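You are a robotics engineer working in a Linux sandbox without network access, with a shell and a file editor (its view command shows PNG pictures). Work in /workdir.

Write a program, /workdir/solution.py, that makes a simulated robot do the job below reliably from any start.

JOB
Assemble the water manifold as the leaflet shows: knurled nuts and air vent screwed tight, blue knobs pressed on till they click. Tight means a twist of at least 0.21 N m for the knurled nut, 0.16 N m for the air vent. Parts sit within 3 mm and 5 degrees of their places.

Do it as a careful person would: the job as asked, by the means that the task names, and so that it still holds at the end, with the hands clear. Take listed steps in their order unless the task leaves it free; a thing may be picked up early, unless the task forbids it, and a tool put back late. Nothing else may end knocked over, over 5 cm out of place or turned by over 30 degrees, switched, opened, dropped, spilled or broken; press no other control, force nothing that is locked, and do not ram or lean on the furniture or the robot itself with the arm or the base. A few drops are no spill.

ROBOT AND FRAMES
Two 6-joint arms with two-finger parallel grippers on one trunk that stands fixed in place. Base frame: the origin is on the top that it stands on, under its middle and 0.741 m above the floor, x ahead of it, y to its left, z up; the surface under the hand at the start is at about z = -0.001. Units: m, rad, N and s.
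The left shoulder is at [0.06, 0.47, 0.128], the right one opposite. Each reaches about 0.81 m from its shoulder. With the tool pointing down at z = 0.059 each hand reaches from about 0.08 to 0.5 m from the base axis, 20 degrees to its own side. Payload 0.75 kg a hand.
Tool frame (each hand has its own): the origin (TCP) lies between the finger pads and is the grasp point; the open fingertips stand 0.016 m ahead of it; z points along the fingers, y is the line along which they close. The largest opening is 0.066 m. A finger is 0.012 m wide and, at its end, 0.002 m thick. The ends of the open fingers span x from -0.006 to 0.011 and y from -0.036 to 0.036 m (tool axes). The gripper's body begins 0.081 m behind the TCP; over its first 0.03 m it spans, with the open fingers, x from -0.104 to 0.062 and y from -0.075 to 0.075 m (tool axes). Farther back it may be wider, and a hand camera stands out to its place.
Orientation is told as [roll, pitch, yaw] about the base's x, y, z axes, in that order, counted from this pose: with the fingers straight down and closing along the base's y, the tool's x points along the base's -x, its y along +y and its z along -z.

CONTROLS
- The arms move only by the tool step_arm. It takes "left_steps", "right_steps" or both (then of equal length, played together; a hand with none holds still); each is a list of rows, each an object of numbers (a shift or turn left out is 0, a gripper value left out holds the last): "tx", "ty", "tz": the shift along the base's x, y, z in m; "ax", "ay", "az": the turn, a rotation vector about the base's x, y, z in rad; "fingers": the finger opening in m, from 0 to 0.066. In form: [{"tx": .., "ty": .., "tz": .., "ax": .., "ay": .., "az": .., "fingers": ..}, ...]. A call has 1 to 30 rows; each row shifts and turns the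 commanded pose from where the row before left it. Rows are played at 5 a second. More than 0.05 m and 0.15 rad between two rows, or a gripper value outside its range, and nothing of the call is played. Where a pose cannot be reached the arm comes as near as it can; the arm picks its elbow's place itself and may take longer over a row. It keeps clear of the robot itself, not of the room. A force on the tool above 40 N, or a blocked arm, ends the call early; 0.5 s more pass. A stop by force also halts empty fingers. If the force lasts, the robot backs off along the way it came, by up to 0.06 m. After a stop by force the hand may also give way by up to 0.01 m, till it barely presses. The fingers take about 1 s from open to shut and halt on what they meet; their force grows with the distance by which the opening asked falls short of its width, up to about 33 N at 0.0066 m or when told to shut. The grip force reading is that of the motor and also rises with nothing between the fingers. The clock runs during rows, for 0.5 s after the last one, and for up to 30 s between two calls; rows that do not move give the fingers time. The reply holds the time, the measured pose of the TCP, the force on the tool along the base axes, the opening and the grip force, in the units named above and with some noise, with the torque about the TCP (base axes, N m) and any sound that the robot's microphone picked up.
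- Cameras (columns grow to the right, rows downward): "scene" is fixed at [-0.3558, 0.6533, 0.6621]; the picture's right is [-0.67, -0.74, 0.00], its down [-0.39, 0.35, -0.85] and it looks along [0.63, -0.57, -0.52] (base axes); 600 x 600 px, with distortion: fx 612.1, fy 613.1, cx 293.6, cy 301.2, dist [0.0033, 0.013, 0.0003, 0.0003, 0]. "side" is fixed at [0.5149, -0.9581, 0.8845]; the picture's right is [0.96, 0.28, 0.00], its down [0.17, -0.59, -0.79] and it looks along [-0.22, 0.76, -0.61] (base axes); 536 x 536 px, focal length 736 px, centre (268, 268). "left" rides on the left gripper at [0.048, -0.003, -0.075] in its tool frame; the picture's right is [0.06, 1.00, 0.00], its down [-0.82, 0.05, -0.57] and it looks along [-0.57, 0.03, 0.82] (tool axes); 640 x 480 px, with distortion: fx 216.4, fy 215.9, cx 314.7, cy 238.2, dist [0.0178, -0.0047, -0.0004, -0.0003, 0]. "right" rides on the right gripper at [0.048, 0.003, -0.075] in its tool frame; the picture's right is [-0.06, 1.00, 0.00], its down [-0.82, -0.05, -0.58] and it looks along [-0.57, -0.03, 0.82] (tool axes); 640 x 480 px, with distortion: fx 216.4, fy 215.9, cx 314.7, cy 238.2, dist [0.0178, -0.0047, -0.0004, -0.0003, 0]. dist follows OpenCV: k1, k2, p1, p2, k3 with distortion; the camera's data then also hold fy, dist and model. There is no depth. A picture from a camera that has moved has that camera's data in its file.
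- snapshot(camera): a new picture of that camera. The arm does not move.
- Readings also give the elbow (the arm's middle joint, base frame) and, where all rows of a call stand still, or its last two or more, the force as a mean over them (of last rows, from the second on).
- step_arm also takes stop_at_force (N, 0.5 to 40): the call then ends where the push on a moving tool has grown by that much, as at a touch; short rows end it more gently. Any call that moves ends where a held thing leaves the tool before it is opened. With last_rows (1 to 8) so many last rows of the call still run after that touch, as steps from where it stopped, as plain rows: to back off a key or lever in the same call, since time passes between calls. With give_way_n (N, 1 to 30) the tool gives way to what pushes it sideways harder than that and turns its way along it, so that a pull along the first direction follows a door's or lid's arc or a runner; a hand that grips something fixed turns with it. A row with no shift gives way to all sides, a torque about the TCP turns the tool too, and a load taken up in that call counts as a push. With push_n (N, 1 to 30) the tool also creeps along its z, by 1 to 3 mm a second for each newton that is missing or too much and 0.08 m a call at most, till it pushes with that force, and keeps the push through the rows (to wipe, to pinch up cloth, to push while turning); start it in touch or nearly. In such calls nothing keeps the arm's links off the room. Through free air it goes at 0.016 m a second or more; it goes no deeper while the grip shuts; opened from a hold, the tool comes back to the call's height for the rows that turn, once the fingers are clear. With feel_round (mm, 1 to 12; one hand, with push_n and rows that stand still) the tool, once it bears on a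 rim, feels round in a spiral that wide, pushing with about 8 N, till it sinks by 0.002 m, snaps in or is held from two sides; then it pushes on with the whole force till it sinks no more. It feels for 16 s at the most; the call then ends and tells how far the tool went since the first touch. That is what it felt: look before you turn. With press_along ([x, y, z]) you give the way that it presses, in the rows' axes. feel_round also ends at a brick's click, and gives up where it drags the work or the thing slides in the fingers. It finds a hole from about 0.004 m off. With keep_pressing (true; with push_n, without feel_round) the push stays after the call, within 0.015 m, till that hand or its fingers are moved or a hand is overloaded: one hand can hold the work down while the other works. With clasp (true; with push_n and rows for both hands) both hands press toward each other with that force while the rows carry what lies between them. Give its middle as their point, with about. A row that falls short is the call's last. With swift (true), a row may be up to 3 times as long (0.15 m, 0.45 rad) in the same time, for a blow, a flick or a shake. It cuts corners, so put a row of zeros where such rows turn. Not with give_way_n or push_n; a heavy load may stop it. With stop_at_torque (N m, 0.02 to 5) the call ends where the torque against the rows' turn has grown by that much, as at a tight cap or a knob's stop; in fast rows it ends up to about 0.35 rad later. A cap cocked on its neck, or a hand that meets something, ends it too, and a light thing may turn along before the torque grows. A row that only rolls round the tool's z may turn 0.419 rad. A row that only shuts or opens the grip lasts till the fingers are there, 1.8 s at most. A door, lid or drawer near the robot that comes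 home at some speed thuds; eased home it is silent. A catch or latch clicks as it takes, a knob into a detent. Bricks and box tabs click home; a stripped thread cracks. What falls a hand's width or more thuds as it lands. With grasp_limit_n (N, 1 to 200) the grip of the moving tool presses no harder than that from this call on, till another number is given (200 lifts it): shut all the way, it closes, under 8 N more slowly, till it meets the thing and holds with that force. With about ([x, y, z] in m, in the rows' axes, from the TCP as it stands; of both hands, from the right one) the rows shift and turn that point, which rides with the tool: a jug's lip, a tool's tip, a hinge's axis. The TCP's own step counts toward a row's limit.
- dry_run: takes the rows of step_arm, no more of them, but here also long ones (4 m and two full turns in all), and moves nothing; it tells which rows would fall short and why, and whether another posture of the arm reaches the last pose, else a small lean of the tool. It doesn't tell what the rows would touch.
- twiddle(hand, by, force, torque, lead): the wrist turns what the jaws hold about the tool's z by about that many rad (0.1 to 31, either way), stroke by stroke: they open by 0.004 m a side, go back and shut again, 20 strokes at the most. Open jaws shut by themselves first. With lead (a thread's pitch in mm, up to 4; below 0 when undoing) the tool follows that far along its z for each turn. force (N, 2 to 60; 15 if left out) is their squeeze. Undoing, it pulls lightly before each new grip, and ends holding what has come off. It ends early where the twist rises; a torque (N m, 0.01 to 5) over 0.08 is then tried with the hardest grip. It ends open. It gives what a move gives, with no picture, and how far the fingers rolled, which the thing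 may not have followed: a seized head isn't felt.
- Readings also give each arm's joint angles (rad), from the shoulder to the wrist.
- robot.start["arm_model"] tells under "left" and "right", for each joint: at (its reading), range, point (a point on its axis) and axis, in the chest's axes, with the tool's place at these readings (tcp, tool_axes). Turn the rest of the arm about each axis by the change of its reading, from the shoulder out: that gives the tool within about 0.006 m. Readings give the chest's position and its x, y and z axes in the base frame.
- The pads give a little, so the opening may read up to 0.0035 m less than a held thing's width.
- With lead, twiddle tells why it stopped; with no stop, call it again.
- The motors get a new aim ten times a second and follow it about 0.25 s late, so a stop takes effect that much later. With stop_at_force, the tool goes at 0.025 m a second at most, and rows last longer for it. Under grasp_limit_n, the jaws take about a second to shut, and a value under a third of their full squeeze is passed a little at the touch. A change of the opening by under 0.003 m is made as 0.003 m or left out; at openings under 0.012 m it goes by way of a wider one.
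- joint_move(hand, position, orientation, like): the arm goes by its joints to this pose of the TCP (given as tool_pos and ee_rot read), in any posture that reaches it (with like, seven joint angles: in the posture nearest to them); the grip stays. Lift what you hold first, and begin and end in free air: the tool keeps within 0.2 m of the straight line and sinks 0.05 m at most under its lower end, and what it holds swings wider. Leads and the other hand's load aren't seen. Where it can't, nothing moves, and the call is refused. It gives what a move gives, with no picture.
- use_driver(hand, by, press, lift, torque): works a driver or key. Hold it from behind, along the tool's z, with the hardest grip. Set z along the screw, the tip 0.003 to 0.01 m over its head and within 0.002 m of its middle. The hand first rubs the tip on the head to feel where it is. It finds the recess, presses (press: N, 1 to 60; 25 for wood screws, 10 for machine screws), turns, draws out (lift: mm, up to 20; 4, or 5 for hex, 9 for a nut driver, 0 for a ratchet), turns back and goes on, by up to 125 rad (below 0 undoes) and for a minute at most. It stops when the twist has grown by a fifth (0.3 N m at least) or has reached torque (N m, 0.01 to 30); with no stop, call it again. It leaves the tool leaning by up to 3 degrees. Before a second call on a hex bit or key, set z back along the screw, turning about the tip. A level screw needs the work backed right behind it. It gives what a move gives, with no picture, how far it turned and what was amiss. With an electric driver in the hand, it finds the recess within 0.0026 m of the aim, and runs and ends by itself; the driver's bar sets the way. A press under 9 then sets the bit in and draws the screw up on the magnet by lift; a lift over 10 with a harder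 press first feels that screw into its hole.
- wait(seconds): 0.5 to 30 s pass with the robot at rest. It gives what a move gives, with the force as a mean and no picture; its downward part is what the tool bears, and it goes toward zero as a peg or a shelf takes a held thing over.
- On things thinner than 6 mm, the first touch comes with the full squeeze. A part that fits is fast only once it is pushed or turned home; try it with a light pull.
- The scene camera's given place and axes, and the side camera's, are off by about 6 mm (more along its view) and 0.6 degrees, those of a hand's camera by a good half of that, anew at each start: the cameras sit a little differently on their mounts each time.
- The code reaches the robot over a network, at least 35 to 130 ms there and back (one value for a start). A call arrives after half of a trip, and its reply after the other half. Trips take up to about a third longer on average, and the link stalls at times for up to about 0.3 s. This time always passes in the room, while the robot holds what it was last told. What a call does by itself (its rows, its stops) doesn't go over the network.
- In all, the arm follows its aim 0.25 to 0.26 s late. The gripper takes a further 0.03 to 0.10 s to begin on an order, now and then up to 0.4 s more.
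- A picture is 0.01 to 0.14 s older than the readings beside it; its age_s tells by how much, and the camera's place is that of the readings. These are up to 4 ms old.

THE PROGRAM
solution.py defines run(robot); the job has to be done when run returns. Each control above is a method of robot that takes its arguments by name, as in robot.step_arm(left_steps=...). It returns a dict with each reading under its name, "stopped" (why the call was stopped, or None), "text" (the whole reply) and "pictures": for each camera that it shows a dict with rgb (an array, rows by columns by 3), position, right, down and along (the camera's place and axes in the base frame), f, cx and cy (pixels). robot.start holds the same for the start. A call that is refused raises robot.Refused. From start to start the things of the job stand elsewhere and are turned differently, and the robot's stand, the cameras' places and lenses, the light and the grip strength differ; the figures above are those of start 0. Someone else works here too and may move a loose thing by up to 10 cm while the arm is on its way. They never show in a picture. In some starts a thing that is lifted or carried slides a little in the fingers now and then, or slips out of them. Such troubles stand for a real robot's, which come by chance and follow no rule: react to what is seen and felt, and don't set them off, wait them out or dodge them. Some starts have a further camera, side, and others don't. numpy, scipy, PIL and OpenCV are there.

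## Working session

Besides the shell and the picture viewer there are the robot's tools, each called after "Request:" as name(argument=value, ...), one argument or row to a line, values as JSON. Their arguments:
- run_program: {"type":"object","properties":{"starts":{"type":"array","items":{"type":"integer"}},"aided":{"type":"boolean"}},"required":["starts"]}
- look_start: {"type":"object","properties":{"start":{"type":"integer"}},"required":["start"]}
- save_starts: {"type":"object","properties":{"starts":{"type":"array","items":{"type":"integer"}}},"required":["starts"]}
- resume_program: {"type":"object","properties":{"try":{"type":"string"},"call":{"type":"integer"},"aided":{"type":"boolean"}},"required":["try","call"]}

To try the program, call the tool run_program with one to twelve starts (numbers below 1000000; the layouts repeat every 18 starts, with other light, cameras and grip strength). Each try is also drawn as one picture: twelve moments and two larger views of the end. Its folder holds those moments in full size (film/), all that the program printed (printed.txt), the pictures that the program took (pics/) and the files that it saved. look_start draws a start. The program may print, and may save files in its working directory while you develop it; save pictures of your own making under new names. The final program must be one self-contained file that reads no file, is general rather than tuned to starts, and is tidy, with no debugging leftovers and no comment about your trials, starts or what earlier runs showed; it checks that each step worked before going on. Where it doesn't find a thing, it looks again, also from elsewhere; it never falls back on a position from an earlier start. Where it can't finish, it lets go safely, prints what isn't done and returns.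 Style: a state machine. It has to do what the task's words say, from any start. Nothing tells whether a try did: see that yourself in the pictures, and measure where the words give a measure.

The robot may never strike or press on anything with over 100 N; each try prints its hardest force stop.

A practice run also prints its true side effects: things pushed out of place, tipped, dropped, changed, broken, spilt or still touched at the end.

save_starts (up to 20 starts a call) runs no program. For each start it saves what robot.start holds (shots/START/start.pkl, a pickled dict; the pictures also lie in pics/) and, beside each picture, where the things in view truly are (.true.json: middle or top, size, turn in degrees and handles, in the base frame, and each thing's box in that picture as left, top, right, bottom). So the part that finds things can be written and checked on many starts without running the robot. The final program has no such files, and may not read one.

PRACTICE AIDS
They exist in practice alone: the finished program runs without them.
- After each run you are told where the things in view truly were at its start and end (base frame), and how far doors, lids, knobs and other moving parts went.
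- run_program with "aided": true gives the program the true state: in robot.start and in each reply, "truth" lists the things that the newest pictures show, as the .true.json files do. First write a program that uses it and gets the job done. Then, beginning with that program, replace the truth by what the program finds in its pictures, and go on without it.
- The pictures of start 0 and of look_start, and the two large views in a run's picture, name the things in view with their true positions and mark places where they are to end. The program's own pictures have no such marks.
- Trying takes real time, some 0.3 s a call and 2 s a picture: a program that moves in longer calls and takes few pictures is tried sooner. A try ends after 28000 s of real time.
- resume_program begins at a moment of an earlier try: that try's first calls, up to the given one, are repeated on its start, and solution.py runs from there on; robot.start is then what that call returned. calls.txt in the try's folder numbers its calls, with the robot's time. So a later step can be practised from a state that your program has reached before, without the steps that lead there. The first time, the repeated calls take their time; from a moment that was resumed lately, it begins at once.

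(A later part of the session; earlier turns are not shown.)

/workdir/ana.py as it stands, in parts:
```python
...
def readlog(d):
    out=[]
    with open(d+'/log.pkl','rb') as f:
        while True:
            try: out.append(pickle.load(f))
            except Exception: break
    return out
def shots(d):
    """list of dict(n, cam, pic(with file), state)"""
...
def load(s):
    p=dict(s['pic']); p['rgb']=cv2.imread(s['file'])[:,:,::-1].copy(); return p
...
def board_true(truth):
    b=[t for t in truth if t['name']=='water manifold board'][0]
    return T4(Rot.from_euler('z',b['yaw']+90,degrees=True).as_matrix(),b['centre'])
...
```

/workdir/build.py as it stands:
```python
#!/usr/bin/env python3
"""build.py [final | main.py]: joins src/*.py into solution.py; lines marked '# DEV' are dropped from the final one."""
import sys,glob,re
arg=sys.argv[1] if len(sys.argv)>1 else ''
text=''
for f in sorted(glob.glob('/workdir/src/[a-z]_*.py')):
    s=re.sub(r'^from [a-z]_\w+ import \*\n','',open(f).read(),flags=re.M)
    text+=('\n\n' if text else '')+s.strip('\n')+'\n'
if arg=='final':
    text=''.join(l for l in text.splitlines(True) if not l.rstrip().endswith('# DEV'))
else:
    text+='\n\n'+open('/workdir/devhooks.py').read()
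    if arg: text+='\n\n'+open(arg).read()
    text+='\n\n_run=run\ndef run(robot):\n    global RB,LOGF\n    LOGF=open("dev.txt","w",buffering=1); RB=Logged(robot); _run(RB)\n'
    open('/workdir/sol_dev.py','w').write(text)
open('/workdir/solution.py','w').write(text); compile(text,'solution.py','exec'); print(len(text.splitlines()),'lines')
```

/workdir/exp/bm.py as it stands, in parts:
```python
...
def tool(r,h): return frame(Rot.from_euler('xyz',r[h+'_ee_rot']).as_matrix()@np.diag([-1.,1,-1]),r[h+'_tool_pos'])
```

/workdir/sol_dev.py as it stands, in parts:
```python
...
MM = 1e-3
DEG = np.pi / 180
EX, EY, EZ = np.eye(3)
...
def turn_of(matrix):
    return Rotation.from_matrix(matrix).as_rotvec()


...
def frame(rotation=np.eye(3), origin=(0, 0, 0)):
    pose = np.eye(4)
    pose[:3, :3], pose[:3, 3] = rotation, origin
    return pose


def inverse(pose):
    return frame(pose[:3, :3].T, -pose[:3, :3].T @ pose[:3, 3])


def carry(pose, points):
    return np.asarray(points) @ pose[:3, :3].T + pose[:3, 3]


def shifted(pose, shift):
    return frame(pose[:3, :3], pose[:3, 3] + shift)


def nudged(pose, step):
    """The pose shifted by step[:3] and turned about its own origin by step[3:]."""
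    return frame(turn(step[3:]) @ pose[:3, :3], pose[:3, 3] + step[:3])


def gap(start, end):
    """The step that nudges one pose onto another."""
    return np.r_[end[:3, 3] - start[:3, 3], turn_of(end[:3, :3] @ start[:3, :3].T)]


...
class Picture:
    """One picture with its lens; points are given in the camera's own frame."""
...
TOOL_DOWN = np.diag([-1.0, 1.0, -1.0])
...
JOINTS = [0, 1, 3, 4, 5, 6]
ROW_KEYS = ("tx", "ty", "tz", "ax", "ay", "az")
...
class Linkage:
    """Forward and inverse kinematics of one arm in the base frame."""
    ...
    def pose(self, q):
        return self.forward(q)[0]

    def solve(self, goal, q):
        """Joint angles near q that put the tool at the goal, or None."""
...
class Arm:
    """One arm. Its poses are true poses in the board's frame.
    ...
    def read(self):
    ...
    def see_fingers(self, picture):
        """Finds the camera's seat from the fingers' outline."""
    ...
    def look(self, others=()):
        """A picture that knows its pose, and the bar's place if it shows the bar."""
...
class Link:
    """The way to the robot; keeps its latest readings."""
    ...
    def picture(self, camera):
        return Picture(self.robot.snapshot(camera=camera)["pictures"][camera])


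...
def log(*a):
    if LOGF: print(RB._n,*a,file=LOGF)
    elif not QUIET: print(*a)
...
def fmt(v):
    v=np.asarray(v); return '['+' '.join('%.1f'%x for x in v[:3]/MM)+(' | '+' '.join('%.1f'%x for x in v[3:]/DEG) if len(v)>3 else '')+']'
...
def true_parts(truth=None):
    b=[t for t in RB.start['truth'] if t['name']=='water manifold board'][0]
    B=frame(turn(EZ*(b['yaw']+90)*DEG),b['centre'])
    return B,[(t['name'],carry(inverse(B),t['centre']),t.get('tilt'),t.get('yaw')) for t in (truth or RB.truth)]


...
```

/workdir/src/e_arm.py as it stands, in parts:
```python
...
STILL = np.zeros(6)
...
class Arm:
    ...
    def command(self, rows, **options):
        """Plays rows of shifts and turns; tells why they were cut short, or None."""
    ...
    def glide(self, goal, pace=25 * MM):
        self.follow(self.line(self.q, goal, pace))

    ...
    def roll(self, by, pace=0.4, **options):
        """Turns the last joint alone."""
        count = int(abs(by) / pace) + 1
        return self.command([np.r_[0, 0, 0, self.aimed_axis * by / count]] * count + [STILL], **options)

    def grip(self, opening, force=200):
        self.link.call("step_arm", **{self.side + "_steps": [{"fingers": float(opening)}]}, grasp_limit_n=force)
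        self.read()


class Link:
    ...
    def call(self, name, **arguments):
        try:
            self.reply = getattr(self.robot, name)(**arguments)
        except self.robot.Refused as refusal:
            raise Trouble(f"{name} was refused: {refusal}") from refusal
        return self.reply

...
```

```bash
cd /workdir; for s in 0 5; do grep -v -e settle -e ' see ' runs/012_start$s/dev.txt | sed -e 's/step_arm//' -e 's/; the commanded pose.*//' -e 's/  */ /g' | cut -c1-230 | head -75; done
```

```text
0 light 9.0
28 *near [-66.0 103.1 96.8] w11.5 [-0.6, -1.1, 4.5] T-0.01 t35 part [-69.5 102.5 86.0] (1, -145.0) bar [-70.1 -0.7 32.0]
29 push4 [-66.2 102.2 96.0] w11.5 [0.2, -1.5, 6.2] T-0.00 t37 {}
30 > {'stopped': 'stopped in row 6 (left hand): it sank and bears again, or is held from two sides
30 push24 [-65.6 100.7 83.2] w11.5 [0.3, -2.2, 4.5] T-0.00 t41 {'feel_round': 3}
31 *in [-65.6 100.7 83.2] w11.5 [0.3, -2.2, 4.5] T-0.00 t41 part [-69.4 100.5 74.0] (1, -146.0) bar [-70.1 -0.7 32.0]
32 push1 [-65.6 100.7 83.2] w11.5 [0.7, -2.2, 5.5] T0.01 t43 {}
33 open [-65.7 100.6 83.2] w23.7 [-0.3, -0.2, -0.9] T0.03 t45 
35 *left [-65.1 99.6 149.9] w23.7 [-1.0, -0.4, -5.7] T0.01 t46 part [-69.4 100.5 74.0] (1, -146.0) bar [-70.1 -0.7 32.0]
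63 *near [-70.2 99.3 98.7] w30.4 [-1.0, -1.3, 2.7] T0.01 t78 part [-69.3 98.5 87.0] (0, -83.0) bar [-70.1 -0.7 32.0]
64 push3 [-69.4 99.7 90.5] w30.4 [0.2, 1.2, 3.3] T-0.01 t80 {}
65 > {'stopped': 'stopped in row 6 (left hand): it sank and bears again, or is held from two sides
65 push3 [-70.0 100.7 80.2] w30.4 [0.1, 0.3, 5.4] T0.03 t85 {'feel_round': 2}
66 *in [-70.0 100.7 80.2] w30.4 [0.1, 0.3, 5.4] T0.03 t85 part [-69.4 100.5 69.0] (0, -82.0) bar [-70.1 -0.7 32.0]
68 roll 3.84 [-69.4 100.1 79.1] w30.7 [0.4, 2.1, 6.6] T0.10 t91 [ 4 17 -20 -12 24 -3817]
69 *stroke [-69.4 100.1 79.1] w30.7 [0.4, 2.1, 6.6] T0.10 t91 part [-69.4 100.5 68.0] (0, 61.0) bar [-70.1 -0.7 32.0]
70 opened [-68.7 99.4 77.1] w40.6 [0.7, -1.4, 3.1] T0.02 t92 
71 roll -5.38 [-69.9 102.8 68.8] w40.6 [-1.6, 4.9, -1.5] T0.01 t95 [ 2 3 26 -5 -24 5370]
75 roll 5.38 [-68.1 99.8 77.3] w30.7 [-0.4, 4.7, 4.1] T0.02 t103 [ -7 -4 14 5 -20 -5379]
76 *stroke [-68.1 99.8 77.3] w30.7 [-0.4, 4.7, 4.1] T0.02 t103 part [-69.4 100.5 67.0] (0, 122.0) bar [-70.1 -0.7 32.0]
77 opened [-68.2 99.8 77.3] w40.6 [0.8, 0.0, -0.6] T-0.02 t105 
78 roll -5.40 [-68.6 99.5 68.8] w40.6 [-0.9, 3.9, -3.4] T0.00 t108 [ 3 8 20 -4 -35 5399]
83 roll 5.40 [-68.4 100.1 71.5] w30.7 [-0.3, 1.2, 5.9] T0.09 t118 [ -5 8 7 5 -16 -5401]
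84 *stroke [-68.4 100.1 71.5] w30.7 [-0.3, 1.2, 5.9] T0.09 t118 part [-69.4 100.5 65.0] (0, -175.0) bar [-70.1 -0.7 32.0]
85 opened [-68.5 100.1 71.5] w40.6 [1.2, -0.9, -0.4] T0.01 t119 
86 roll -5.40 [-70.9 102.8 64.5] w40.6 [-1.7, 6.4, -1.3] T0.03 t123 [ 5 -1 27 -5 -26 5399]
91 > {'stopped': 'stopped in row 19 (left hand): the torque grew by the amount asked
91 roll 5.40 [-60.6 97.3 66.4] w29.1 [2.4, -3.9, -0.7] T-0.02 t134 [ -20 20 -2 2 -21 -5068]
92 *stroke [-60.6 97.3 66.4] w29.1 [2.4, -3.9, -0.7] T-0.02 t134 part [-67.3 99.6 64.0] (0, -83.0) bar [-69.0 -1.6 32.0]
94 > {'stopped': 'stopped in row 6 (left hand): the torque grew by the amount asked
94 roll 0.15 [-60.4 97.0 66.5] w28.2 [0.4, -2.2, -0.3] T-0.04 t137 [ 0 0 0 0 -2 -23]
95 *tight [-60.4 97.0 66.5] w28.2 [0.4, -2.2, -0.3] T-0.04 t137 part [-67.3 99.6 64.0] (0, -83.0) bar [-69.0 -1.6 32.0]
96 > {'stopped': 'stopped in row 4 (left hand): the torque grew by the amount asked
96 roll 0.15 [-60.3 96.9 66.4] w28.2 [0.7, -1.3, 0.3] T-0.04 t139 [ 0 0 0 0 0 -7]
97 *tight [-60.3 96.9 66.4] w28.2 [0.7, -1.3, 0.3] T-0.04 t139 part [-67.3 99.6 64.0] (0, -83.0) bar [-69.0 -1.6 32.0]
98 > {'stopped': 'stopped in row 4 (left hand): the torque grew by the amount asked
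98 roll 0.15 [-60.2 96.9 66.4] w28.2 [0.6, -2.1, -0.8] T-0.04 t140 [ 0 0 0 0 -1 -11]
99 *tight [-60.2 96.9 66.4] w28.2 [0.6, -2.1, -0.8] T-0.04 t140 part [-67.3 99.6 64.0] (0, -83.0) bar [-69.0 -1.6 32.0]
100 > {'stopped': 'stopped in row 5 (left hand): the torque grew by the amount asked
100 roll 0.15 [-60.1 96.8 66.4] w28.2 [1.2, -2.9, -0.3] T-0.01 t142 [ 0 0 0 -1 -1 -8]
101 *tight [-60.1 96.8 66.4] w28.2 [1.2, -2.9, -0.3] T-0.01 t142 part [-67.3 99.6 64.0] (0, -83.0) bar [-69.0 -1.6 32.0]
102 roll 0.01 [-60.1 96.8 66.4] w28.2 [1.1, -1.8, -0.9] T0.03 t143 [0 0 0 0 0 0]
103 roll 0.01 [-60.1 96.8 66.4] w28.2 [-0.1, -2.1, 0.7] T0.23 t144 [ 0 0 0 0 -1 -3]
104 roll 0.01 [-59.9 96.7 66.5] w28.2 [0.4, -3.5, 2.3] T0.20 t145 [ -1 0 0 2 -1 -12]
105 roll 0.01 [-59.8 96.6 66.5] w28.2 [0.9, -1.4, 1.9] T0.24 t146 [ 0 0 0 -1 -1 -7]
106 *more [-59.8 96.6 66.5] w28.2 [0.9, -1.4, 1.9] T0.24 t146 part [-67.3 99.6 64.0] (0, -83.0) bar [-69.0 -1.6 32.0]
107 roll 0.01 [-59.8 96.5 66.5] w28.2 [0.6, -2.1, 2.5] T0.23 t147 [ 0 0 0 0 -1 -10]
108 roll 0.01 [-59.8 96.4 66.5] w28.2 [1.3, -3.0, -0.1] T0.25 t148 [ 0 0 0 0 -1 -16]
109 roll 0.01 [-59.8 96.3 66.5] w28.2 [0.1, -2.7, 1.0] T0.21 t148 [ 0 0 0 -1 0 -8]
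110 roll 0.01 [-59.7 96.2 66.5] w28.2 [1.2, -6.9, -0.5] T0.31 t149 [ -1 0 0 1 0 -13]
111 *more [-59.7 96.2 66.5] w28.2 [1.2, -6.9, -0.5] T0.31 t149 part [-67.3 99.6 64.0] (0, -85.0) bar [-69.0 -1.6 32.0]
112 roll 0.01 [-59.6 96.1 66.4] w28.2 [2.0, -5.9, 1.3] T0.29 t150 [ 0 0 0 -1 -1 -6]
113 roll 0.01 [-59.6 96.0 66.4] w28.2 [2.4, -6.3, 1.2] T0.30 t151 [ 0 0 0 0 0 -12]
114 roll 0.01 [-59.6 95.9 66.4] w28.2 [2.9, -5.8, 1.4] T0.30 t152 [ -1 0 0 1 -1 -12]
115 roll 0.01 [-59.6 95.8 66.4] w28.2 [0.9, -6.5, 0.9] T0.30 t153 [ 0 0 0 0 0 -10]
116 *more [-59.6 95.8 66.4] w28.2 [0.9, -6.5, 0.9] T0.30 t153 part [-67.3 99.6 64.0] (0, -86.0) bar [-69.0 -1.6 32.0]
117 open [-60.6 96.7 66.4] w43.2 [-1.0, 1.9, -0.5] T-0.00 t154 
119 *left [-61.3 95.6 132.1] w43.2 [-1.1, -0.1, -4.3] T0.01 t156 part [-67.3 99.6 64.0] (0, -86.0) bar [-69.0 -1.6 32.0]
0 light 9.0
31 *near [-68.9 -135.2 103.2] w28.8 [0.8, 2.0, 2.8] T-0.01 t38 part [-68.0 -135.0 93.0] (1, -90.0) bar [-70.0 -1.0 32.0]
32 push4 [-69.7 -135.5 99.6] w28.8 [-1.3, -3.0, 3.5] T-0.03 t40 {}
33 > {'stopped': 'stopped in row 6 (right hand): it sank and bears again, or is held from two sides
33 push4 [-70.9 -135.9 93.5] w29.0 [0.4, 2.8, 2.8] T0.00 t44 {'feel_round': 3}
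34 *in [-70.9 -135.9 93.5] w29.0 [0.4, 2.8, 2.8] T0.00 t44 part [-70.0 -136.0 83.0] (0, -90.0) bar [-70.0 -1.0 32.0]
36 roll 1.62 [-70.2 -134.9 93.5] w29.4 [-2.3, -4.2, -0.7] T0.05 t48 [ 11 7 -12 -27 10 1626]
37 *stroke [-70.2 -134.9 93.5] w29.4 [-2.3, -4.2, -0.7] T0.05 t48 part [-71.0 -136.0 83.0] (0, 179.0) bar [-70.0 -1.0 32.0]
38 opened [-70.1 -135.0 93.5] w40.5 [0.4, -1.5, -0.2] T-0.03 t49 
39 roll -5.42 [-70.0 -137.8 91.5] w40.5 [-4.9, -8.8, -1.2] T-0.03 t52 [ -8 17 -20 11 38 -5421]
43 roll 5.41 [-70.6 -136.8 90.8] w29.2 [-3.7, -4.4, 0.3] T0.02 t62 [ 3 -33 63 -5 -81 5416]
44 *stroke [-70.6 -136.8 90.8] w29.2 [-3.7, -4.4, 0.3] T0.02 t62 part [-70.0 -136.0 82.0] (0, -127.0) bar [-70.0 -1.0 32.0]
45 opened [-69.4 -137.5 90.8] w40.3 [-3.0, -5.3, -2.0] T0.00 t63 
46 roll -5.41 [-66.8 -138.4 91.3] w40.3 [-0.6, -2.1, 0.9] T-0.06 t67 [ -10 16 -28 11 36 -5410]
51 roll 5.39 [-70.3 -137.2 87.6] w29.2 [-3.5, -6.5, -0.2] T0.00 t76 [ 1 -33 61 -6 -79 5402]
52 *stroke [-70.3 -137.2 87.6] w29.2 [-3.5, -6.5, -0.2] T0.00 t76 part [-70.0 -136.0 80.0] (0, -81.0) bar [-70.0 -1.0 32.0]
53 opened [-69.4 -137.5 88.2] w40.3 [-3.6, -8.6, -0.9] T0.03 t77 
54 roll -5.41 [-68.1 -136.2 89.6] w40.3 [0.7, -0.9, 2.9] T-0.02 t81 [ -7 17 -33 15 38 -5415]
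59 roll 5.41 [-69.9 -137.6 85.1] w29.2 [-7.6, -9.7, 0.1] T0.10 t91 [ 3 -32 62 -8 -73 5408]
60 *stroke [-69.9 -137.6 85.1] w29.2 [-7.6, -9.7, 0.1] T0.10 t91 part [-70.0 -136.0 79.0] (0, -35.0) bar [-69.0 -1.0 32.0]
61 opened [-67.8 -137.6 85.3] w40.3 [-4.5, -8.2, -0.5] T0.02 t92 
62 roll -5.41 [-65.4 -135.9 85.8] w40.3 [2.0, 1.7, 1.6] T-0.01 t96 [ -9 18 -31 16 30 -5425]
67 > {'stopped': 'stopped in row 5 (right hand): the torque grew by the amount asked
67 roll 5.41 [-66.5 -137.3 82.1] w29.2 [2.1, 1.3, -0.8] T-0.17 t102 [-17 -2 5 20 -11 990]
68 *stroke [-66.5 -137.3 82.1] w29.2 [2.1, 1.3, -0.8] T-0.17 t102 part [-70.0 -136.0 79.0] (0, -73.0) bar [-69.0 -1.0 32.0]
70 > {'stopped': 'stopped in row 7 (right hand): the torque grew by the amount asked
70 roll 0.15 [-66.4 -137.3 82.1] w28.5 [-0.6, -1.1, 0.3] T-0.02 t106 [ 0 0 0 1 0 31]
71 *tight [-66.4 -137.3 82.1] w28.5 [-0.6, -1.1, 0.3] T-0.02 t106 part [-70.0 -136.0 79.0] (0, -74.0) bar [-70.0 -1.0 32.0]
72 > {'stopped': 'stopped in row 4 (right hand): the torque grew by the amount asked
72 roll 0.15 [-66.5 -137.4 82.1] w28.5 [-0.3, -0.4, 0.2] T0.00 t108 [ 0 0 0 0 0 11]
73 *tight [-66.5 -137.4 82.1] w28.5 [-0.3, -0.4, 0.2] T0.00 t108 part [-70.0 -136.0 79.0] (0, -75.0) bar [-70.0 -1.0 32.0]
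74 > {'stopped': 'stopped in row 5 (right hand): the torque grew by the amount asked
74 roll 0.15 [-66.5 -137.5 82.0] w28.5 [-1.2, -1.5, -0.3] T-0.05 t109 [ 0 0 -1 0 1 8]
75 *tight [-66.5 -137.5 82.0] w28.5 [-1.2, -1.5, -0.3] T-0.05 t109 part [-70.0 -136.0 79.0] (0, -76.0) bar [-70.0 -1.0 32.0]
76 > {'stopped': 'stopped in row 4 (right hand): the torque grew by the amount asked
76 roll 0.15 [-66.4 -137.4 82.1] w28.5 [-0.6, -0.6, 1.0] T0.01 t111 [ 0 -1 1 -1 -1 11]
77 *tight [-66.4 -137.4 82.1] w28.5 [-0.6, -0.6, 1.0] T0.01 t111 part [-70.0 -136.0 79.0] (0, -76.0) bar [-70.0 -1.0 32.0]
78 roll 0.01 [-66.4 -137.4 82.1] w28.5 [-0.6, -3.0, 0.5] T0.04 t112 [0 0 0 0 0 0]
79 roll 0.01 [-66.4 -137.4 82.1] w28.5 [-1.6, -2.5, 0.7] T0.19 t113 [0 0 0 0 0 0]
80 roll 0.01 [-66.5 -137.5 82.0] w28.5 [0.5, 2.1, 3.8] T0.26 t114 [ 0 0 0 0 1 18]
81 roll 0.01 [-66.5 -137.5 82.0] w28.5 [1.3, 3.5, 5.2] T0.24 t115 [ 0 0 1 0 -1 8]
82 *more [-66.5 -137.5 82.0] w28.5 [1.3, 3.5, 5.2] T0.24 t115 part [-70.0 -136.0 79.0] (0, -78.0) bar [-69.0 -1.0 32.0]
83 roll 0.01 [-66.5 -137.6 82.0] w28.5 [1.5, 1.6, 6.0] T0.24 t116 [ 0 0 0 -1 1 14]
84 roll 0.01 [-66.5 -137.6 82.0] w28.5 [2.1, 2.3, 5.8] T0.23 t117 [0 0 0 0 0 7]
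85 roll 0.01 [-66.5 -137.6 82.0] w28.5 [1.4, 0.9, 6.1] T0.28 t118 [ 0 0 0 0 -1 16]
86 roll 0.01 [-66.5 -137.6 82.0] w28.5 [-1.5, -1.9, 4.1] T0.32 t119 [ 0 0 -1 0 1 9]
87 *more [-66.5 -137.6 82.0] w28.5 [-1.5, -1.9, 4.1] T0.32 t119 part [-70.0 -136.0 79.0] (0, -80.0) bar [-69.0 -1.0 32.0]
88 roll 0.01 [-66.5 -137.6 82.0] w28.5 [1.0, 1.2, 5.6] T0.30 t120 [ 0 0 0 -1 -1 15]
89 roll 0.01 [-66.5 -137.7 82.0] w28.5 [-1.0, -1.4, 3.3] T0.31 t121 [ 0 1 -1 0 1 14]
90 roll 0.01 [-66.5 -137.6 82.0] w28.5 [-0.3, -2.2, 2.9] T0.32 t121 [ 0 -1 1 0 -2 6]
91 roll 0.01 [-66.5 -137.7 82.0] w28.5 [-1.3, -1.3, 2.5] T0.32 t122 [ 0 1 -1 -1 1 13]
92 *more [-66.5 -137.7 82.0] w28.5 [-1.3, -1.3, 2.5] T0.32 t122 part [-70.0 -136.0 79.0] (0, -83.0) bar [-69.0 -1.0 32.0]
93 open [-66.4 -137.7 82.0] w41.6 [1.7, 1.7, 0.6] T0.01 t123 
95 *left [-66.4 -136.2 146.3] w41.6 [1.0, -1.1, -5.7] T-0.01 t125 part [-70.0 -136.0 79.0] (0, -83.0) bar [-69.0 -1.0 32.0]
```

```bash
cd /workdir
export OMP_NUM_THREADS=1; cat > exp/k2.py <<'E'
import sys; sys.path.insert(0,'/workdir')
from sol_dev import *
import ana
for d,h,lo,hi in (('runs/012_start0','left',63,79),('runs/012_start5','right',32,47)):
    L=ana.readlog(d); st=L[0][3]; lk=Linkage(st['arm_model'][h],np.array(st['chest position']))
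    print(h,lk.tool[:3,:3].T@lk.axes[5],carry(inverse(lk.tool),lk.points[5]),carry(inverse(lk.tool),lk.points[4]))
    told=lambda r:frame(Rotation.from_euler("xyz", r[h+"_ee_rot"]).as_matrix()@TOOL_DOWN,r[h+"_tool_pos"])
    aim=frame(TOOL_DOWN,told(st)[:3,3])
    for n,name,kw,r in L[1:]:
        if name!='step_arm' or h+'_steps' not in kw: continue
        for row in kw[h+'_steps']: aim=nudged(aim,np.array([row.get(k,0) for k in ROW_KEYS]))
        if r['stopped']: aim=told(r)
        q=np.array(r[h+'_joint angles'])[JOINTS]; qc=lk.solve(aim,q)
        if lo<=n<=hi: print(n,[k for k in kw if 'steps' not in k],len(kw[h+'_steps']),fmt(gap(told(r),aim)),((qc-q)*1e3).round().astype(int))
E
python3 exp/k2.py
```

```text
left [-0.0008  0.     -1.    ] [-0.     0.    -0.095] [-0.      0.     -0.1997]
64 ['push_n'] 10 [-1.4 1.7 2.9 | 0.7 0.4 0.0] [ 0 -1 -9  3 23  1]
65 ['push_n', 'feel_round'] 6 [0.0 0.0 0.0 | 0.0 0.0 0.0] [ 1 -1  1 -1  1  0]
67 ['grasp_limit_n'] 1 [0.0 0.0 0.0 | 0.0 0.0 0.0] [ 1 -1  1 -1  1  0]
68 ['stop_at_torque', 'push_n'] 14 [-0.7 0.7 1.2 | -1.4 0.1 -0.8] [ -4 -16  20  10 -25 -23]
70 ['grasp_limit_n'] 1 [-1.3 1.5 3.2 | -1.3 0.3 -0.7] [ -4 -20  18  14 -18 -22]
71 [] 15 [-0.2 -2.1 11.5 | -1.6 0.5 -0.1] [ -6 -23  -6  20   5 -16]
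72 [] 2 [1.5 -1.6 20.7 | -3.1 0.2 -0.0] [-13 -49  -1  24   3 -24]
73 [] 2 [1.3 -1.0 20.4 | -3.0 0.4 -0.0] [-13 -48  -1  25   3 -24]
74 ['grasp_limit_n'] 1 [0.9 -0.1 20.2 | -2.7 0.2 -0.0] [-12 -48  -1  22   6 -21]
75 ['stop_at_torque', 'push_n'] 19 [-0.6 -1.1 22.4 | -2.1 0.1 -0.4] [ -5 -45 -15  16  27 -16]
77 ['grasp_limit_n'] 1 [-0.5 -1.1 22.4 | -2.1 0.1 -0.4] [ -5 -45 -15  16  27 -16]
78 [] 15 [-0.1 -0.8 30.9 | -1.8 0.5 0.1] [ -8 -52 -35  22  62 -12]
79 [] 2 [-0.5 -0.6 31.6 | -1.8 0.5 0.0] [ -8 -51 -39  20  63 -15]
right [0.0008 0.     1.    ] [-0.      0.0001 -0.095 ] [-0.0001  0.0001 -0.1998]
32 ['push_n'] 6 [2.0 2.0 -5.1 | 0.0 -0.0 0.2] [ -2  14  -4  -1 -11  -5]
33 ['push_n', 'feel_round'] 6 [0.0 0.0 0.0 | 0.0 0.0 0.0] [-1  0  0  0  0  2]
35 ['grasp_limit_n'] 1 [-0.1 0.0 0.1 | 0.0 0.0 0.0] [-1  0  0  0  0  2]
36 ['stop_at_torque', 'push_n'] 7 [-0.8 -1.2 -0.5 | 0.9 1.2 -0.5] [-11  -8  14  26 -10  -8]
38 ['grasp_limit_n'] 1 [-0.9 -1.1 -0.5 | 0.9 1.4 -0.1] [-11  -8  14  28 -10 -16]
39 [] 15 [-1.2 1.9 1.5 | 2.5 -0.0 0.6] [ -4 -25  33  16 -48 -13]
40 [] 2 [-0.3 -0.1 14.3 | 4.0 -0.8 -0.1] [ -8 -60  45  20 -54 -10]
41 [] 2 [0.2 -0.8 14.1 | 3.9 -0.6 -0.1] [-11 -59  45  21 -51 -10]
42 ['grasp_limit_n'] 1 [-0.1 -0.5 14.1 | 4.0 -0.6 -0.1] [-11 -59  45  21 -51 -10]
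43 ['stop_at_torque', 'push_n'] 20 [1.1 0.0 17.0 | 1.4 0.9 -0.5] [-12 -26 -21  26  29 -15]
45 ['grasp_limit_n'] 1 [-0.2 0.6 16.9 | 1.5 1.0 -0.2] [-12 -26 -21  31  29 -20]
46 [] 15 [-2.8 1.8 16.5 | 2.5 -0.1 0.7] [  0 -42   8  19  -8 -19]
47 [] 2 [-3.6 2.1 15.5 | 2.2 0.1 0.2] [  2 -38   6  19  -1  -9]
```

```bash
cd /workdir && export OMP_NUM_THREADS=1; cat > exp/k3.py <<'E'
import sys; sys.path.insert(0,'/workdir')
import sol_dev; from sol_dev import *
sol_dev.QUIET=True
import ana
from scipy.optimize import least_squares
class R: pass
for d,h in (('runs/004_start10','left'),('runs/008_start0','left'),('runs/012_start5','right'),('runs/012_start4','left')):
    L=ana.readlog(d); st=L[0][3]; st['pictures'][h]['rgb']=np.zeros((9,9,3)); R.start=st; link=Link(R)
    a=Arm(link,h,ana.board_true(st['truth'])); lk=a.linkage; k=0
    for s in ana.shots(d)[1]:
        if s['cam']==h and k<8:
            link.reply=s['state']; link.picture=lambda c:Picture(ana.load(s)); a.read()
            if k==0: a.see_fingers(link.picture(h))
            a.look(); k+=1
    told=lambda r:frame(Rotation.from_euler("xyz", r[h+"_ee_rot"]).as_matrix()@TOOL_DOWN,r[h+"_tool_pos"])
    S=[];Q=[];acc=np.eye(4)
    for n,name,kw,r in L[1:]:
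        if name!='step_arm' or h+'_steps' not in kw: continue
        if r['stopped'] or 'push_n' in kw or 'out of reach' in r['text']: break
        for row in kw[h+'_steps']: acc=nudged(acc,np.array([row.get(k,0) for k in ROW_KEYS]))
        S.append(acc); Q.append(np.array(r[h+'_joint angles'])[JOINTS])
    def res(e):
        G=[]
        for s,q in zip(S,Q):
            P=lk.pose(q+e); G.append(np.r_[(P[:3,3]-s[:3,3])/MM,turn_of(s[:3,:3].T@P[:3,:3]@TOOL_DOWN)/DEG*5])
        G=np.array(G); return G-G.mean(0)
    e=least_squares(lambda e:np.r_[res(e).ravel(),e/DEG],np.zeros(6)).x
    print(d,len(S),'calib',(a.errors[:6]/DEG).round(1),'cmd',(e/DEG).round(1)); 
    for x in (0*e,a.errors[:6],e): print('    ',(res(x).std(0)/[1,1,1,5,5,5]).round(2))
E
python3 exp/k3.py
```

```text
runs/004_start10 40 calib [ 0.  -0.  -0.2 -0.8  1.7  0.8] cmd [-0.  -0.3 -0.7  0.1 -0.1 -0. ]
     [1.92 2.28 5.21 0.74 0.81 0.34]
     [2.1  2.53 5.32 1.36 1.41 0.43]
     [1.84 2.16 5.31 0.43 0.7  0.33]
runs/008_start0 31 calib [ 0.  -0.5 -0.   0.1  0.4  1.9] cmd [ 0.1 -1.4  0.1  0.2 -0.4  0. ]
     [1.93 1.84 7.57 0.83 0.78 0.16]
     [1.81 1.72 7.53 0.83 0.75 0.17]
     [1.42 1.68 7.5  0.79 0.66 0.19]
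runs/012_start5 24 calib [-0.9 -0.6  0.2  5.5 -1.4 -0.2] cmd [-0.4 -0.1 -1.5 -0.1  0.2 -0. ]
     [1.42 1.17 9.06 0.83 0.86 0.3 ]
     [2.5  2.24 9.27 1.14 1.31 0.96]
     [1.38 1.25 8.93 0.76 0.83 0.27]
runs/012_start4 24 calib [-0.7 -0.4  0.1  2.5  1.7 -1. ] cmd [ 0.1 -1.8  0.2  0.2 -0.3  0. ]
     [1.83 2.45 6.88 0.92 0.55 0.2 ]
     [1.99 2.61 6.8  1.19 0.48 0.52]
     [1.42 2.14 6.49 0.9  0.4  0.15]
```

```bash
cd /workdir && cat > exp/m5.py <<'E'
MAXCALLS=330; MAXSECS=600
def run(robot):
    link=Link(robot); B,parts=true_parts(robot.start['truth']); a=Arm(link,'left',B); h='left'
    Arm(link,'right',B).glide(frame(TOOL_DOWN,[-.03,-.3,.2]),.045)
    last=[a.q]
    def say(tag):
        import re
        t=robot.dry_run(left_steps=[{'tz':2.0}])['text']; m=re.findall(r'short by ([\d.]+) m',t)
        log('#',tag.ljust(14),fmt(a.pose[:3,3]),fmt(np.r_[0,0,0,turn_of(a.pose[:3,:3]@TOOL_DOWN)])[14:],((a.q-last[0])*1e3).round().astype(int),'Fz',link.reply[h+'_contact_force'][2],m or t[:200]); last[0]=a.q
    G=frame(TOOL_DOWN,[.04,.135,.09])
    def home(): a.glide(shifted(G,.04*EZ)); a.glide(G); say('home')
    def rolls():
        a.roll(3.1,.4); say('roll+ fast'); a.roll(-3.1,.14); say('roll- slow')
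    def still(): a.command([STILL]*2); say('still')
    home(); still(); rolls()
    home(); a.grip(0); say('shut'); a.grip(.03); say('open'); still(); rolls()
    home(); s=a.command([np.r_[0,0,-.002,0,0,0]]*5,stop_at_force=.5); say('stop %s'%bool(s)); still(); rolls()
    home(); P=a.linkage.pose(a.q+a.lead)
    try:
        link.call('joint_move',hand=h,position=P[:3,3].tolist(),orientation=Rotation.from_matrix(P[:3,:3]@TOOL_DOWN).as_euler('xyz').tolist(),like=link.reply[h+'_joint angles']); a.read(); a.aimed_axis=P[:3,2]; say('joint_move')
    except Trouble as e: log(e)
    still(); rolls()
    home(); a.grip(0); a.glide(shifted(G,-.07*EZ)); say('low')
    a.command([STILL]*8,push_n=4); say('push4'); link.call('wait',seconds=1); a.read(); say('wait'); still()
    a.command([STILL]*8,push_n=15); say('push15'); link.call('wait',seconds=1); a.read(); say('wait'); still(); a.grip(.02); say('open'); still()
    for k in range(6): a.command([np.r_[0,0,.005,0,0,0],STILL,STILL]); say('up5')
    a.glide(G); say('up'); rolls()
E
python3 build.py exp/m5.py
```

```text
769 lines
```

Request:
run_program(
  starts=[0],
  aided=true,
)

```text
start 0: the program crashed; ended at 7 s after 4 calls; force stops 0; side effects: none; picture: runs/013_start0/film.png
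truly, at the start (base frame, m): valve insert middle [0.127, 0.173, 0.03], turned 109.0 degrees; valve insert middle [0.133, 0.231, 0.03], turned 121.0 degrees; valve insert middle [0.221, 0.234, 0.03], turned 24.0 degrees; valve insert middle [0.36, 0.173, 0.03], turned -142.0 degrees; knurled nut middle [0.322, 0.239, 0.015], turned -83.0 degrees; valve knob middle [0.177, -0.259, 0.017], turned -93.0 degrees; knurled nut middle [0.377, 0.039, 0.015], turned -35.0 degrees; valve knob middle [0.252, -0.263, 0.017], turned -93.0 degrees; knurled nut middle [0.41, 0.2, 0.015], turned 103.0 degrees; valve knob middle [0.294, 0.051, 0.017], turned 16.0 degrees; knurled nut middle [0.385, -0.047, 0.015], turned 39.0 degrees; valve knob middle [0.322, -0.029, 0.017], turned 38.0 degrees; air vent middle [0.089, -0.209, 0.018], turned -160.0 degrees; water manifold board middle [0.265, -0.019, 0.007], turned -93.0 degrees; manifold bar middle [0.195, -0.016, 0.039], turned -93.0 degrees; water manifold leaflet middle [0.576, 0.218, 0.132], turned -94.0 degrees
truly, at the end (base frame, m): valve insert middle [0.127, 0.173, 0.03], turned 109.0 degrees; valve insert middle [0.133, 0.231, 0.03], turned 121.0 degrees; valve insert middle [0.221, 0.234, 0.03], turned 24.0 degrees; valve insert middle [0.36, 0.173, 0.03], turned -142.0 degrees; knurled nut middle [0.322, 0.239, 0.015], turned -83.0 degrees; valve knob middle [0.177, -0.259, 0.017], turned -93.0 degrees; knurled nut middle [0.377, 0.039, 0.015], turned -35.0 degrees; valve knob middle [0.252, -0.263, 0.017], turned -93.0 degrees; knurled nut middle [0.41, 0.2, 0.015], turned 103.0 degrees; valve knob middle [0.294, 0.051, 0.017], turned 16.0 degrees; knurled nut middle [0.385, -0.047, 0.015], turned 39.0 degrees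; valve knob middle [0.322, -0.029, 0.017], turned 38.0 degrees; air vent middle [0.089, -0.209, 0.018], turned -160.0 degrees; water manifold board middle [0.265, -0.019, 0.007], turned -93.0 degrees; manifold bar middle [0.195, -0.016, 0.039], turned -93.0 degrees; water manifold leaflet middle [0.576, 0.218, 0.132], turned -94.0 degrees
Traceback (most recent call last):
  File "solution.py", line 769, in run
    LOGF=open("dev.txt","w",buffering=1); RB=Logged(robot); _run(RB)
                                                            ~~~~^^^^
  File "solution.py", line 751, in run
    home(); still(); rolls()
    ~~~~^^
  File "solution.py", line 747, in home
    def home(): a.glide(shifted(G,.04*EZ)); a.glide(G); say('home')
                                                        ~~~^^^^^^^^
  File "solution.py", line 744, in say
    t=robot.dry_run(left_steps=[{'tz':2.0}])['text']; m=re.findall(r'short by ([\d.]+) m',t)
      ~~~~~~~~~~~~~^^^^^^^^^^^^^^^^^^^^^^^^^
  File "solution.py", line 704, in call
    r=getattr(s._r,name)(**kw); s._put(name,kw,r); s.truth=r.get('truth')
Refused: 2.0 is not a number from -1.5 to 1.5
```

```bash
cd /workdir; grep -v -e 'dry_run' runs/013_start0/dev.txt | sed -e 's/  */ /g' | cut -c1-130 | head -60
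```

```text
(no output)
```

```bash
cd /workdir && sed -i "s/{'tz':2.0}/{'tz':1.4}/" exp/m5.py && python3 build.py exp/m5.py
```

```text
769 lines
```

Request:
run_program(
  starts=[0],
  aided=true,
)

```text
start 0: the program ran to its end; ended at 91 s after 85 calls; force stops 0; side effects: none; picture: runs/014_start0/film.png
truly, at the start (base frame, m): valve insert middle [0.127, 0.173, 0.03], turned 109.0 degrees; valve insert middle [0.133, 0.231, 0.03], turned 121.0 degrees; valve insert middle [0.221, 0.234, 0.03], turned 24.0 degrees; valve insert middle [0.36, 0.173, 0.03], turned -142.0 degrees; knurled nut middle [0.322, 0.239, 0.015], turned -83.0 degrees; valve knob middle [0.177, -0.259, 0.017], turned -93.0 degrees; knurled nut middle [0.377, 0.039, 0.015], turned -35.0 degrees; valve knob middle [0.252, -0.263, 0.017], turned -93.0 degrees; knurled nut middle [0.41, 0.2, 0.015], turned 103.0 degrees; valve knob middle [0.294, 0.051, 0.017], turned 16.0 degrees; knurled nut middle [0.385, -0.047, 0.015], turned 39.0 degrees; valve knob middle [0.322, -0.029, 0.017], turned 38.0 degrees; air vent middle [0.089, -0.209, 0.018], turned -160.0 degrees; water manifold board middle [0.265, -0.019, 0.007], turned -93.0 degrees; manifold bar middle [0.195, -0.016, 0.039], turned -93.0 degrees; water manifold leaflet middle [0.576, 0.218, 0.132], turned -94.0 degrees
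truly, at the end (base frame, m): valve insert middle [0.127, 0.173, 0.03], turned 109.0 degrees; valve insert middle [0.133, 0.231, 0.03], turned 120.0 degrees; valve insert middle [0.221, 0.234, 0.03], turned 24.0 degrees; valve insert middle [0.36, 0.173, 0.03], turned -142.0 degrees; knurled nut middle [0.322, 0.239, 0.015], turned -83.0 degrees; valve knob middle [0.177, -0.259, 0.017], turned -93.0 degrees; knurled nut middle [0.377, 0.039, 0.015], turned -35.0 degrees; valve knob middle [0.252, -0.263, 0.017], turned -93.0 degrees; knurled nut middle [0.41, 0.2, 0.015], turned 103.0 degrees; valve knob middle [0.294, 0.051, 0.017], turned 16.0 degrees; knurled nut middle [0.385, -0.047, 0.015], turned 39.0 degrees; valve knob middle [0.322, -0.029, 0.017], turned 38.0 degrees; air vent middle [0.089, -0.209, 0.018], turned -160.0 degrees; water manifold board middle [0.265, -0.019, 0.007], turned -93.0 degrees; manifold bar middle [0.195, -0.016, 0.039], turned -93.0 degrees; water manifold leaflet middle [0.576, 0.218, 0.132], turned -94.0 degrees
```

```bash
cd /workdir; grep -m1 dry_run runs/014_start0/dev.txt; grep -v -e 'dry_run' runs/014_start0/dev.txt | sed -e 's/  */ /g' | cut -c1-110 | head -60
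```

```text
4    > dry_run {'left hand would fall short': 'row 1 (row 1: joint 5 at its end (1 is at the shoulder); short by 1.152 m and 0.0 rad; no clear posture reaches the last pose from here)'}
4 # home [37.7 137.3 87.0] 0.1 0.2 0.1] [ 82 205 215 2 -429 31] Fz 2.7 ['1.152']
6 # still [37.7 137.3 86.9] 0.1 0.2 0.1] [0 0 0 0 0 0] Fz 3.6 ['1.152']
8 # roll+ fast [36.4 139.4 82.9] -1.5 2.0 -177.5] [ 0 12 -4 -3 16 -3098] Fz -0.8 ['1.156']
10 # roll- slow [37.6 137.4 82.7] 0.8 0.5 -0.4] [ 1 0 0 0 -11 3092] Fz 1.7 ['1.151']
13 # home [39.4 136.0 92.4] -0.6 -0.2 0.1] [ -4 -21 -3 6 -3 2] Fz 3.3 ['1.157']
15 # shut [39.5 135.9 92.4] -0.6 -0.2 0.1] [ 0 0 -1 0 0 0] Fz 4.1 ['1.157']
17 # open [39.6 135.9 92.4] -0.6 -0.2 0.1] [ 0 0 0 0 -1 0] Fz 3.4 ['1.157']
19 # still [39.6 135.9 92.4] -0.6 -0.2 0.1] [0 0 0 0 0 0] Fz 4.1 ['1.157']
21 # roll+ fast [39.5 138.8 89.7] -0.9 0.9 -177.0] [ -3 12 -9 -3 22 -3092] Fz 0.2 ['1.161']
23 # roll- slow [41.2 136.8 89.6] 0.1 -0.0 0.0] [ 1 0 1 -2 -13 3091] Fz 2.8 ['1.157']
26 # home [38.8 134.4 94.2] -0.6 0.1 0.2] [ 3 -9 -2 10 2 3] Fz 3.8 ['1.157']
28 # stop False [39.1 133.7 84.7] -0.6 0.0 0.2] [ 1 12 15 -1 -28 1] Fz 3.3 ['1.147']
30 # still [38.9 134.1 83.5] -0.6 0.0 0.2] [ 0 0 4 0 -4 0] Fz 2.9 ['1.147']
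32 # roll+ fast [37.7 135.6 80.7] -0.8 0.2 -177.1] [ 1 7 -1 -3 8 -3092] Fz 1.4 ['1.15']
34 # roll- slow [38.4 134.0 79.1] -0.3 0.1 -0.4] [ 1 1 4 0 -14 3085] Fz 2.2 ['1.147']
37 # home [41.8 136.0 95.0] -0.3 -0.7 0.1] [ -3 -21 -23 -13 36 9] Fz 3.2 ['1.159']
39 # joint_move [41.0 136.7 85.3] 0.7 0.1 -0.2] [ 0 21 1 1 0 -6] Fz 2.7 ['1.152']
41 # still [40.7 136.9 84.8] 0.7 0.2 -0.2] [ 0 0 2 1 0 -1] Fz 4.1 ['1.152']
43 # roll+ fast [39.7 137.2 83.2] -0.3 1.2 -177.6] [ 2 0 6 -2 -5 -3093] Fz 2.1 ['1.152']
45 # roll- slow [39.0 137.0 83.1] 0.8 0.4 -0.7] [ 0 1 -1 4 3 3086] Fz 2.0 ['1.152']
48 # home [40.8 134.9 93.2] -0.4 -0.3 0.6] [ -2 -17 -9 4 3 19] Fz 3.6 ['1.158']
51 # low [40.4 136.6 21.5] 0.1 0.0 0.2] [ -1 98 106 -2 -194 -8] Fz 3.5 ['1.087']
53 # push4 [40.4 136.7 14.7] 0.0 -0.0 0.2] [ 0 10 9 1 -21 -1] Fz 5.2 ['1.082']
55 # wait [40.4 136.7 14.7] 0.0 -0.0 0.2] [0 0 0 0 0 0] Fz 5.6 ['1.082']
57 # still [40.4 136.7 14.7] 0.0 -0.0 0.2] [0 0 0 0 0 0] Fz 5.2 ['1.082']
59 # push15 [40.5 136.8 14.7] -0.2 -0.2 0.2] [ 0 -2 4 -1 -6 0] Fz 16.5 ['1.075']
61 # wait [40.5 136.8 14.7] -0.2 -0.2 0.2] [0 0 0 0 0 0] Fz 16.2 ['1.075']
63 # still [40.5 136.8 14.7] -0.2 -0.2 0.2] [0 0 0 0 0 0] Fz 15.5 ['1.075']
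65 # open [40.9 136.4 14.9] -0.3 -0.2 0.1] [-1 0 -1 2 -1 -3] Fz 0.6 ['1.075']
67 # still [40.9 136.4 14.9] -0.3 -0.2 0.1] [0 0 0 0 0 0] Fz 1.2 ['1.075']
69 # up5 [40.0 136.6 14.9] -0.1 -0.2 0.0] [ 2 0 0 -2 4 1] Fz 3.1 ['1.08']
71 # up5 [38.4 138.2 14.6] 0.4 0.3 0.0] [ 0 1 0 1 11 -1] Fz 0.1 ['1.085']
73 # up5 [36.6 140.2 14.9] 1.0 0.8 -0.1] [ 0 0 0 0 14 -1] Fz -0.8 ['1.091']
75 # up5 [36.0 140.9 16.3] 1.4 1.1 -0.1] [ 0 0 -6 0 14 0] Fz -2.8 ['1.096']
77 # up5 [35.2 141.7 17.6] 1.9 1.4 -0.1] [ 0 0 -5 -1 14 0] Fz -4.4 ['1.101']
79 # up5 [35.3 141.8 20.9] 2.0 1.6 -0.1] [-1 -3 -7 1 14 -1] Fz -4.8 ['1.106']
81 # up [44.6 128.7 105.9] -1.4 -1.2 0.1] [ 2 -108 -137 -2 168 7] Fz -4.3 ['1.18']
83 # roll+ fast [45.0 129.2 107.9] 2.2 -2.2 -176.9] [ 0 -4 0 -5 1 -3088] Fz -4.0 ['1.18']
85 # roll- slow [44.6 128.7 108.0] -1.5 -1.5 -0.0] [ 1 0 0 2 0 3088] Fz -2.6 ['1.18']
```

```bash
cd /workdir && export OMP_NUM_THREADS=1; grep -B1 -A1 joint_move runs/014_start0/calls.txt; cat > exp/k2.py <<'E'
import sys; sys.path.insert(0,'/workdir')
from sol_dev import *
import ana
for d,h in (('runs/012_start0','left'),('runs/012_start4','left'),('runs/012_start5','right'),('runs/012_start16','right')):
  L=ana.readlog(d); st=L[0][3]; lk=Linkage(st['arm_model'][h],np.array(st['chest position']))
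  told=lambda r:frame(Rotation.from_euler("xyz", r[h+"_ee_rot"]).as_matrix()@TOOL_DOWN,r[h+"_tool_pos"])
  for H in ('never','stop','stop+push','stop+open'):
    aim=told(st); O=[[],[]]; ph=0
    for n,name,kw,r in L[1:]:
        if name!='step_arm' or h+'_steps' not in kw: continue
        for row in kw[h+'_steps']: aim=nudged(aim,np.array([row.get(k,0) for k in ROW_KEYS]))
        if r['stopped']: ph=1
        if (r['stopped'] and 'stop' in H) or ('push' in H and 'push_n' in kw) or (ph and 'open' in H and kw[h+'_steps'][0].get('fingers',0)>0): aim=told(r); continue
        q=np.array(r[h+'_joint angles'])[JOINTS]; qc=lk.solve(aim,q)
        if qc is not None and len(kw)==1: O[ph].append(qc-q)
    print(d[9:],H.ljust(10),*['%s +-%s'%((np.mean(o,0)*1e3).round().astype(int),(np.std(o,0)*1e3).round().astype(int)) for o in O[H!='never':]])
E
python3 exp/k2.py | sed 's/  */ /g'
```

```text
37 45.9 s dry_run
38 46.6 s joint_move
39 46.7 s dry_run
start0 never [ -1 9 -12 0 3 1] +-[ 4 17 9 7 6 6] [ -11 -39 -62 31 114 -279] +-[ 21 54 26 52 52 433]
start0 stop [ -2 -14 -7 3 13 -9] +-[ 5 25 20 12 33 14]
start0 stop+push [ 1 -7 1 -5 0 -1] +-[ 3 16 8 6 10 16]
start0 stop+open [ 0 2 -7 3 3 -4] +-[ 3 22 12 11 10 15]
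start4 never [-4 12 -9 6 -5 -5] +-[ 3 18 10 6 6 4] [ -17 -48 -102 36 147 773] +-[ 16 56 50 39 65 1295]
start4 stop [ -1 -24 -21 4 34 -9] +-[ 5 33 37 15 59 15]
start4 stop+push [ 2 -11 -2 -7 4 3] +-[ 3 17 6 7 7 16]
start4 stop+open [ 1 -2 -8 -1 3 -4] +-[ 4 23 9 8 7 12]
start5 never [ 0 10 -15 -4 3 2] +-[ 4 20 10 6 8 5] [ 16 -54 -77 -18 91 -627] +-[ 19 25 57 31 64 639]
start5 stop [ -1 -37 -2 11 7 2] +-[ 3 34 25 10 37 18]
start5 stop+push [ -1 -16 10 8 -10 2] +-[ 3 18 10 8 10 18]
start5 stop+open [ -2 -15 8 6 -7 4] +-[ 3 17 9 6 10 16]
start16 never [ 8 12 -4 -10 -11 9] +-[ 4 17 9 7 8 6] [ -8 -69 -58 8 87 -1438] +-[ 4 24 49 13 79 1466]
start16 stop [ -3 -35 -12 6 25 5] +-[ 4 36 22 4 41 19]
start16 stop+push [ -4 -11 3 7 -1 -1] +-[ 6 15 7 8 4 25]
start16 stop+open [ -3 -10 3 8 -1 3] +-[ 4 14 6 7 4 21]
```

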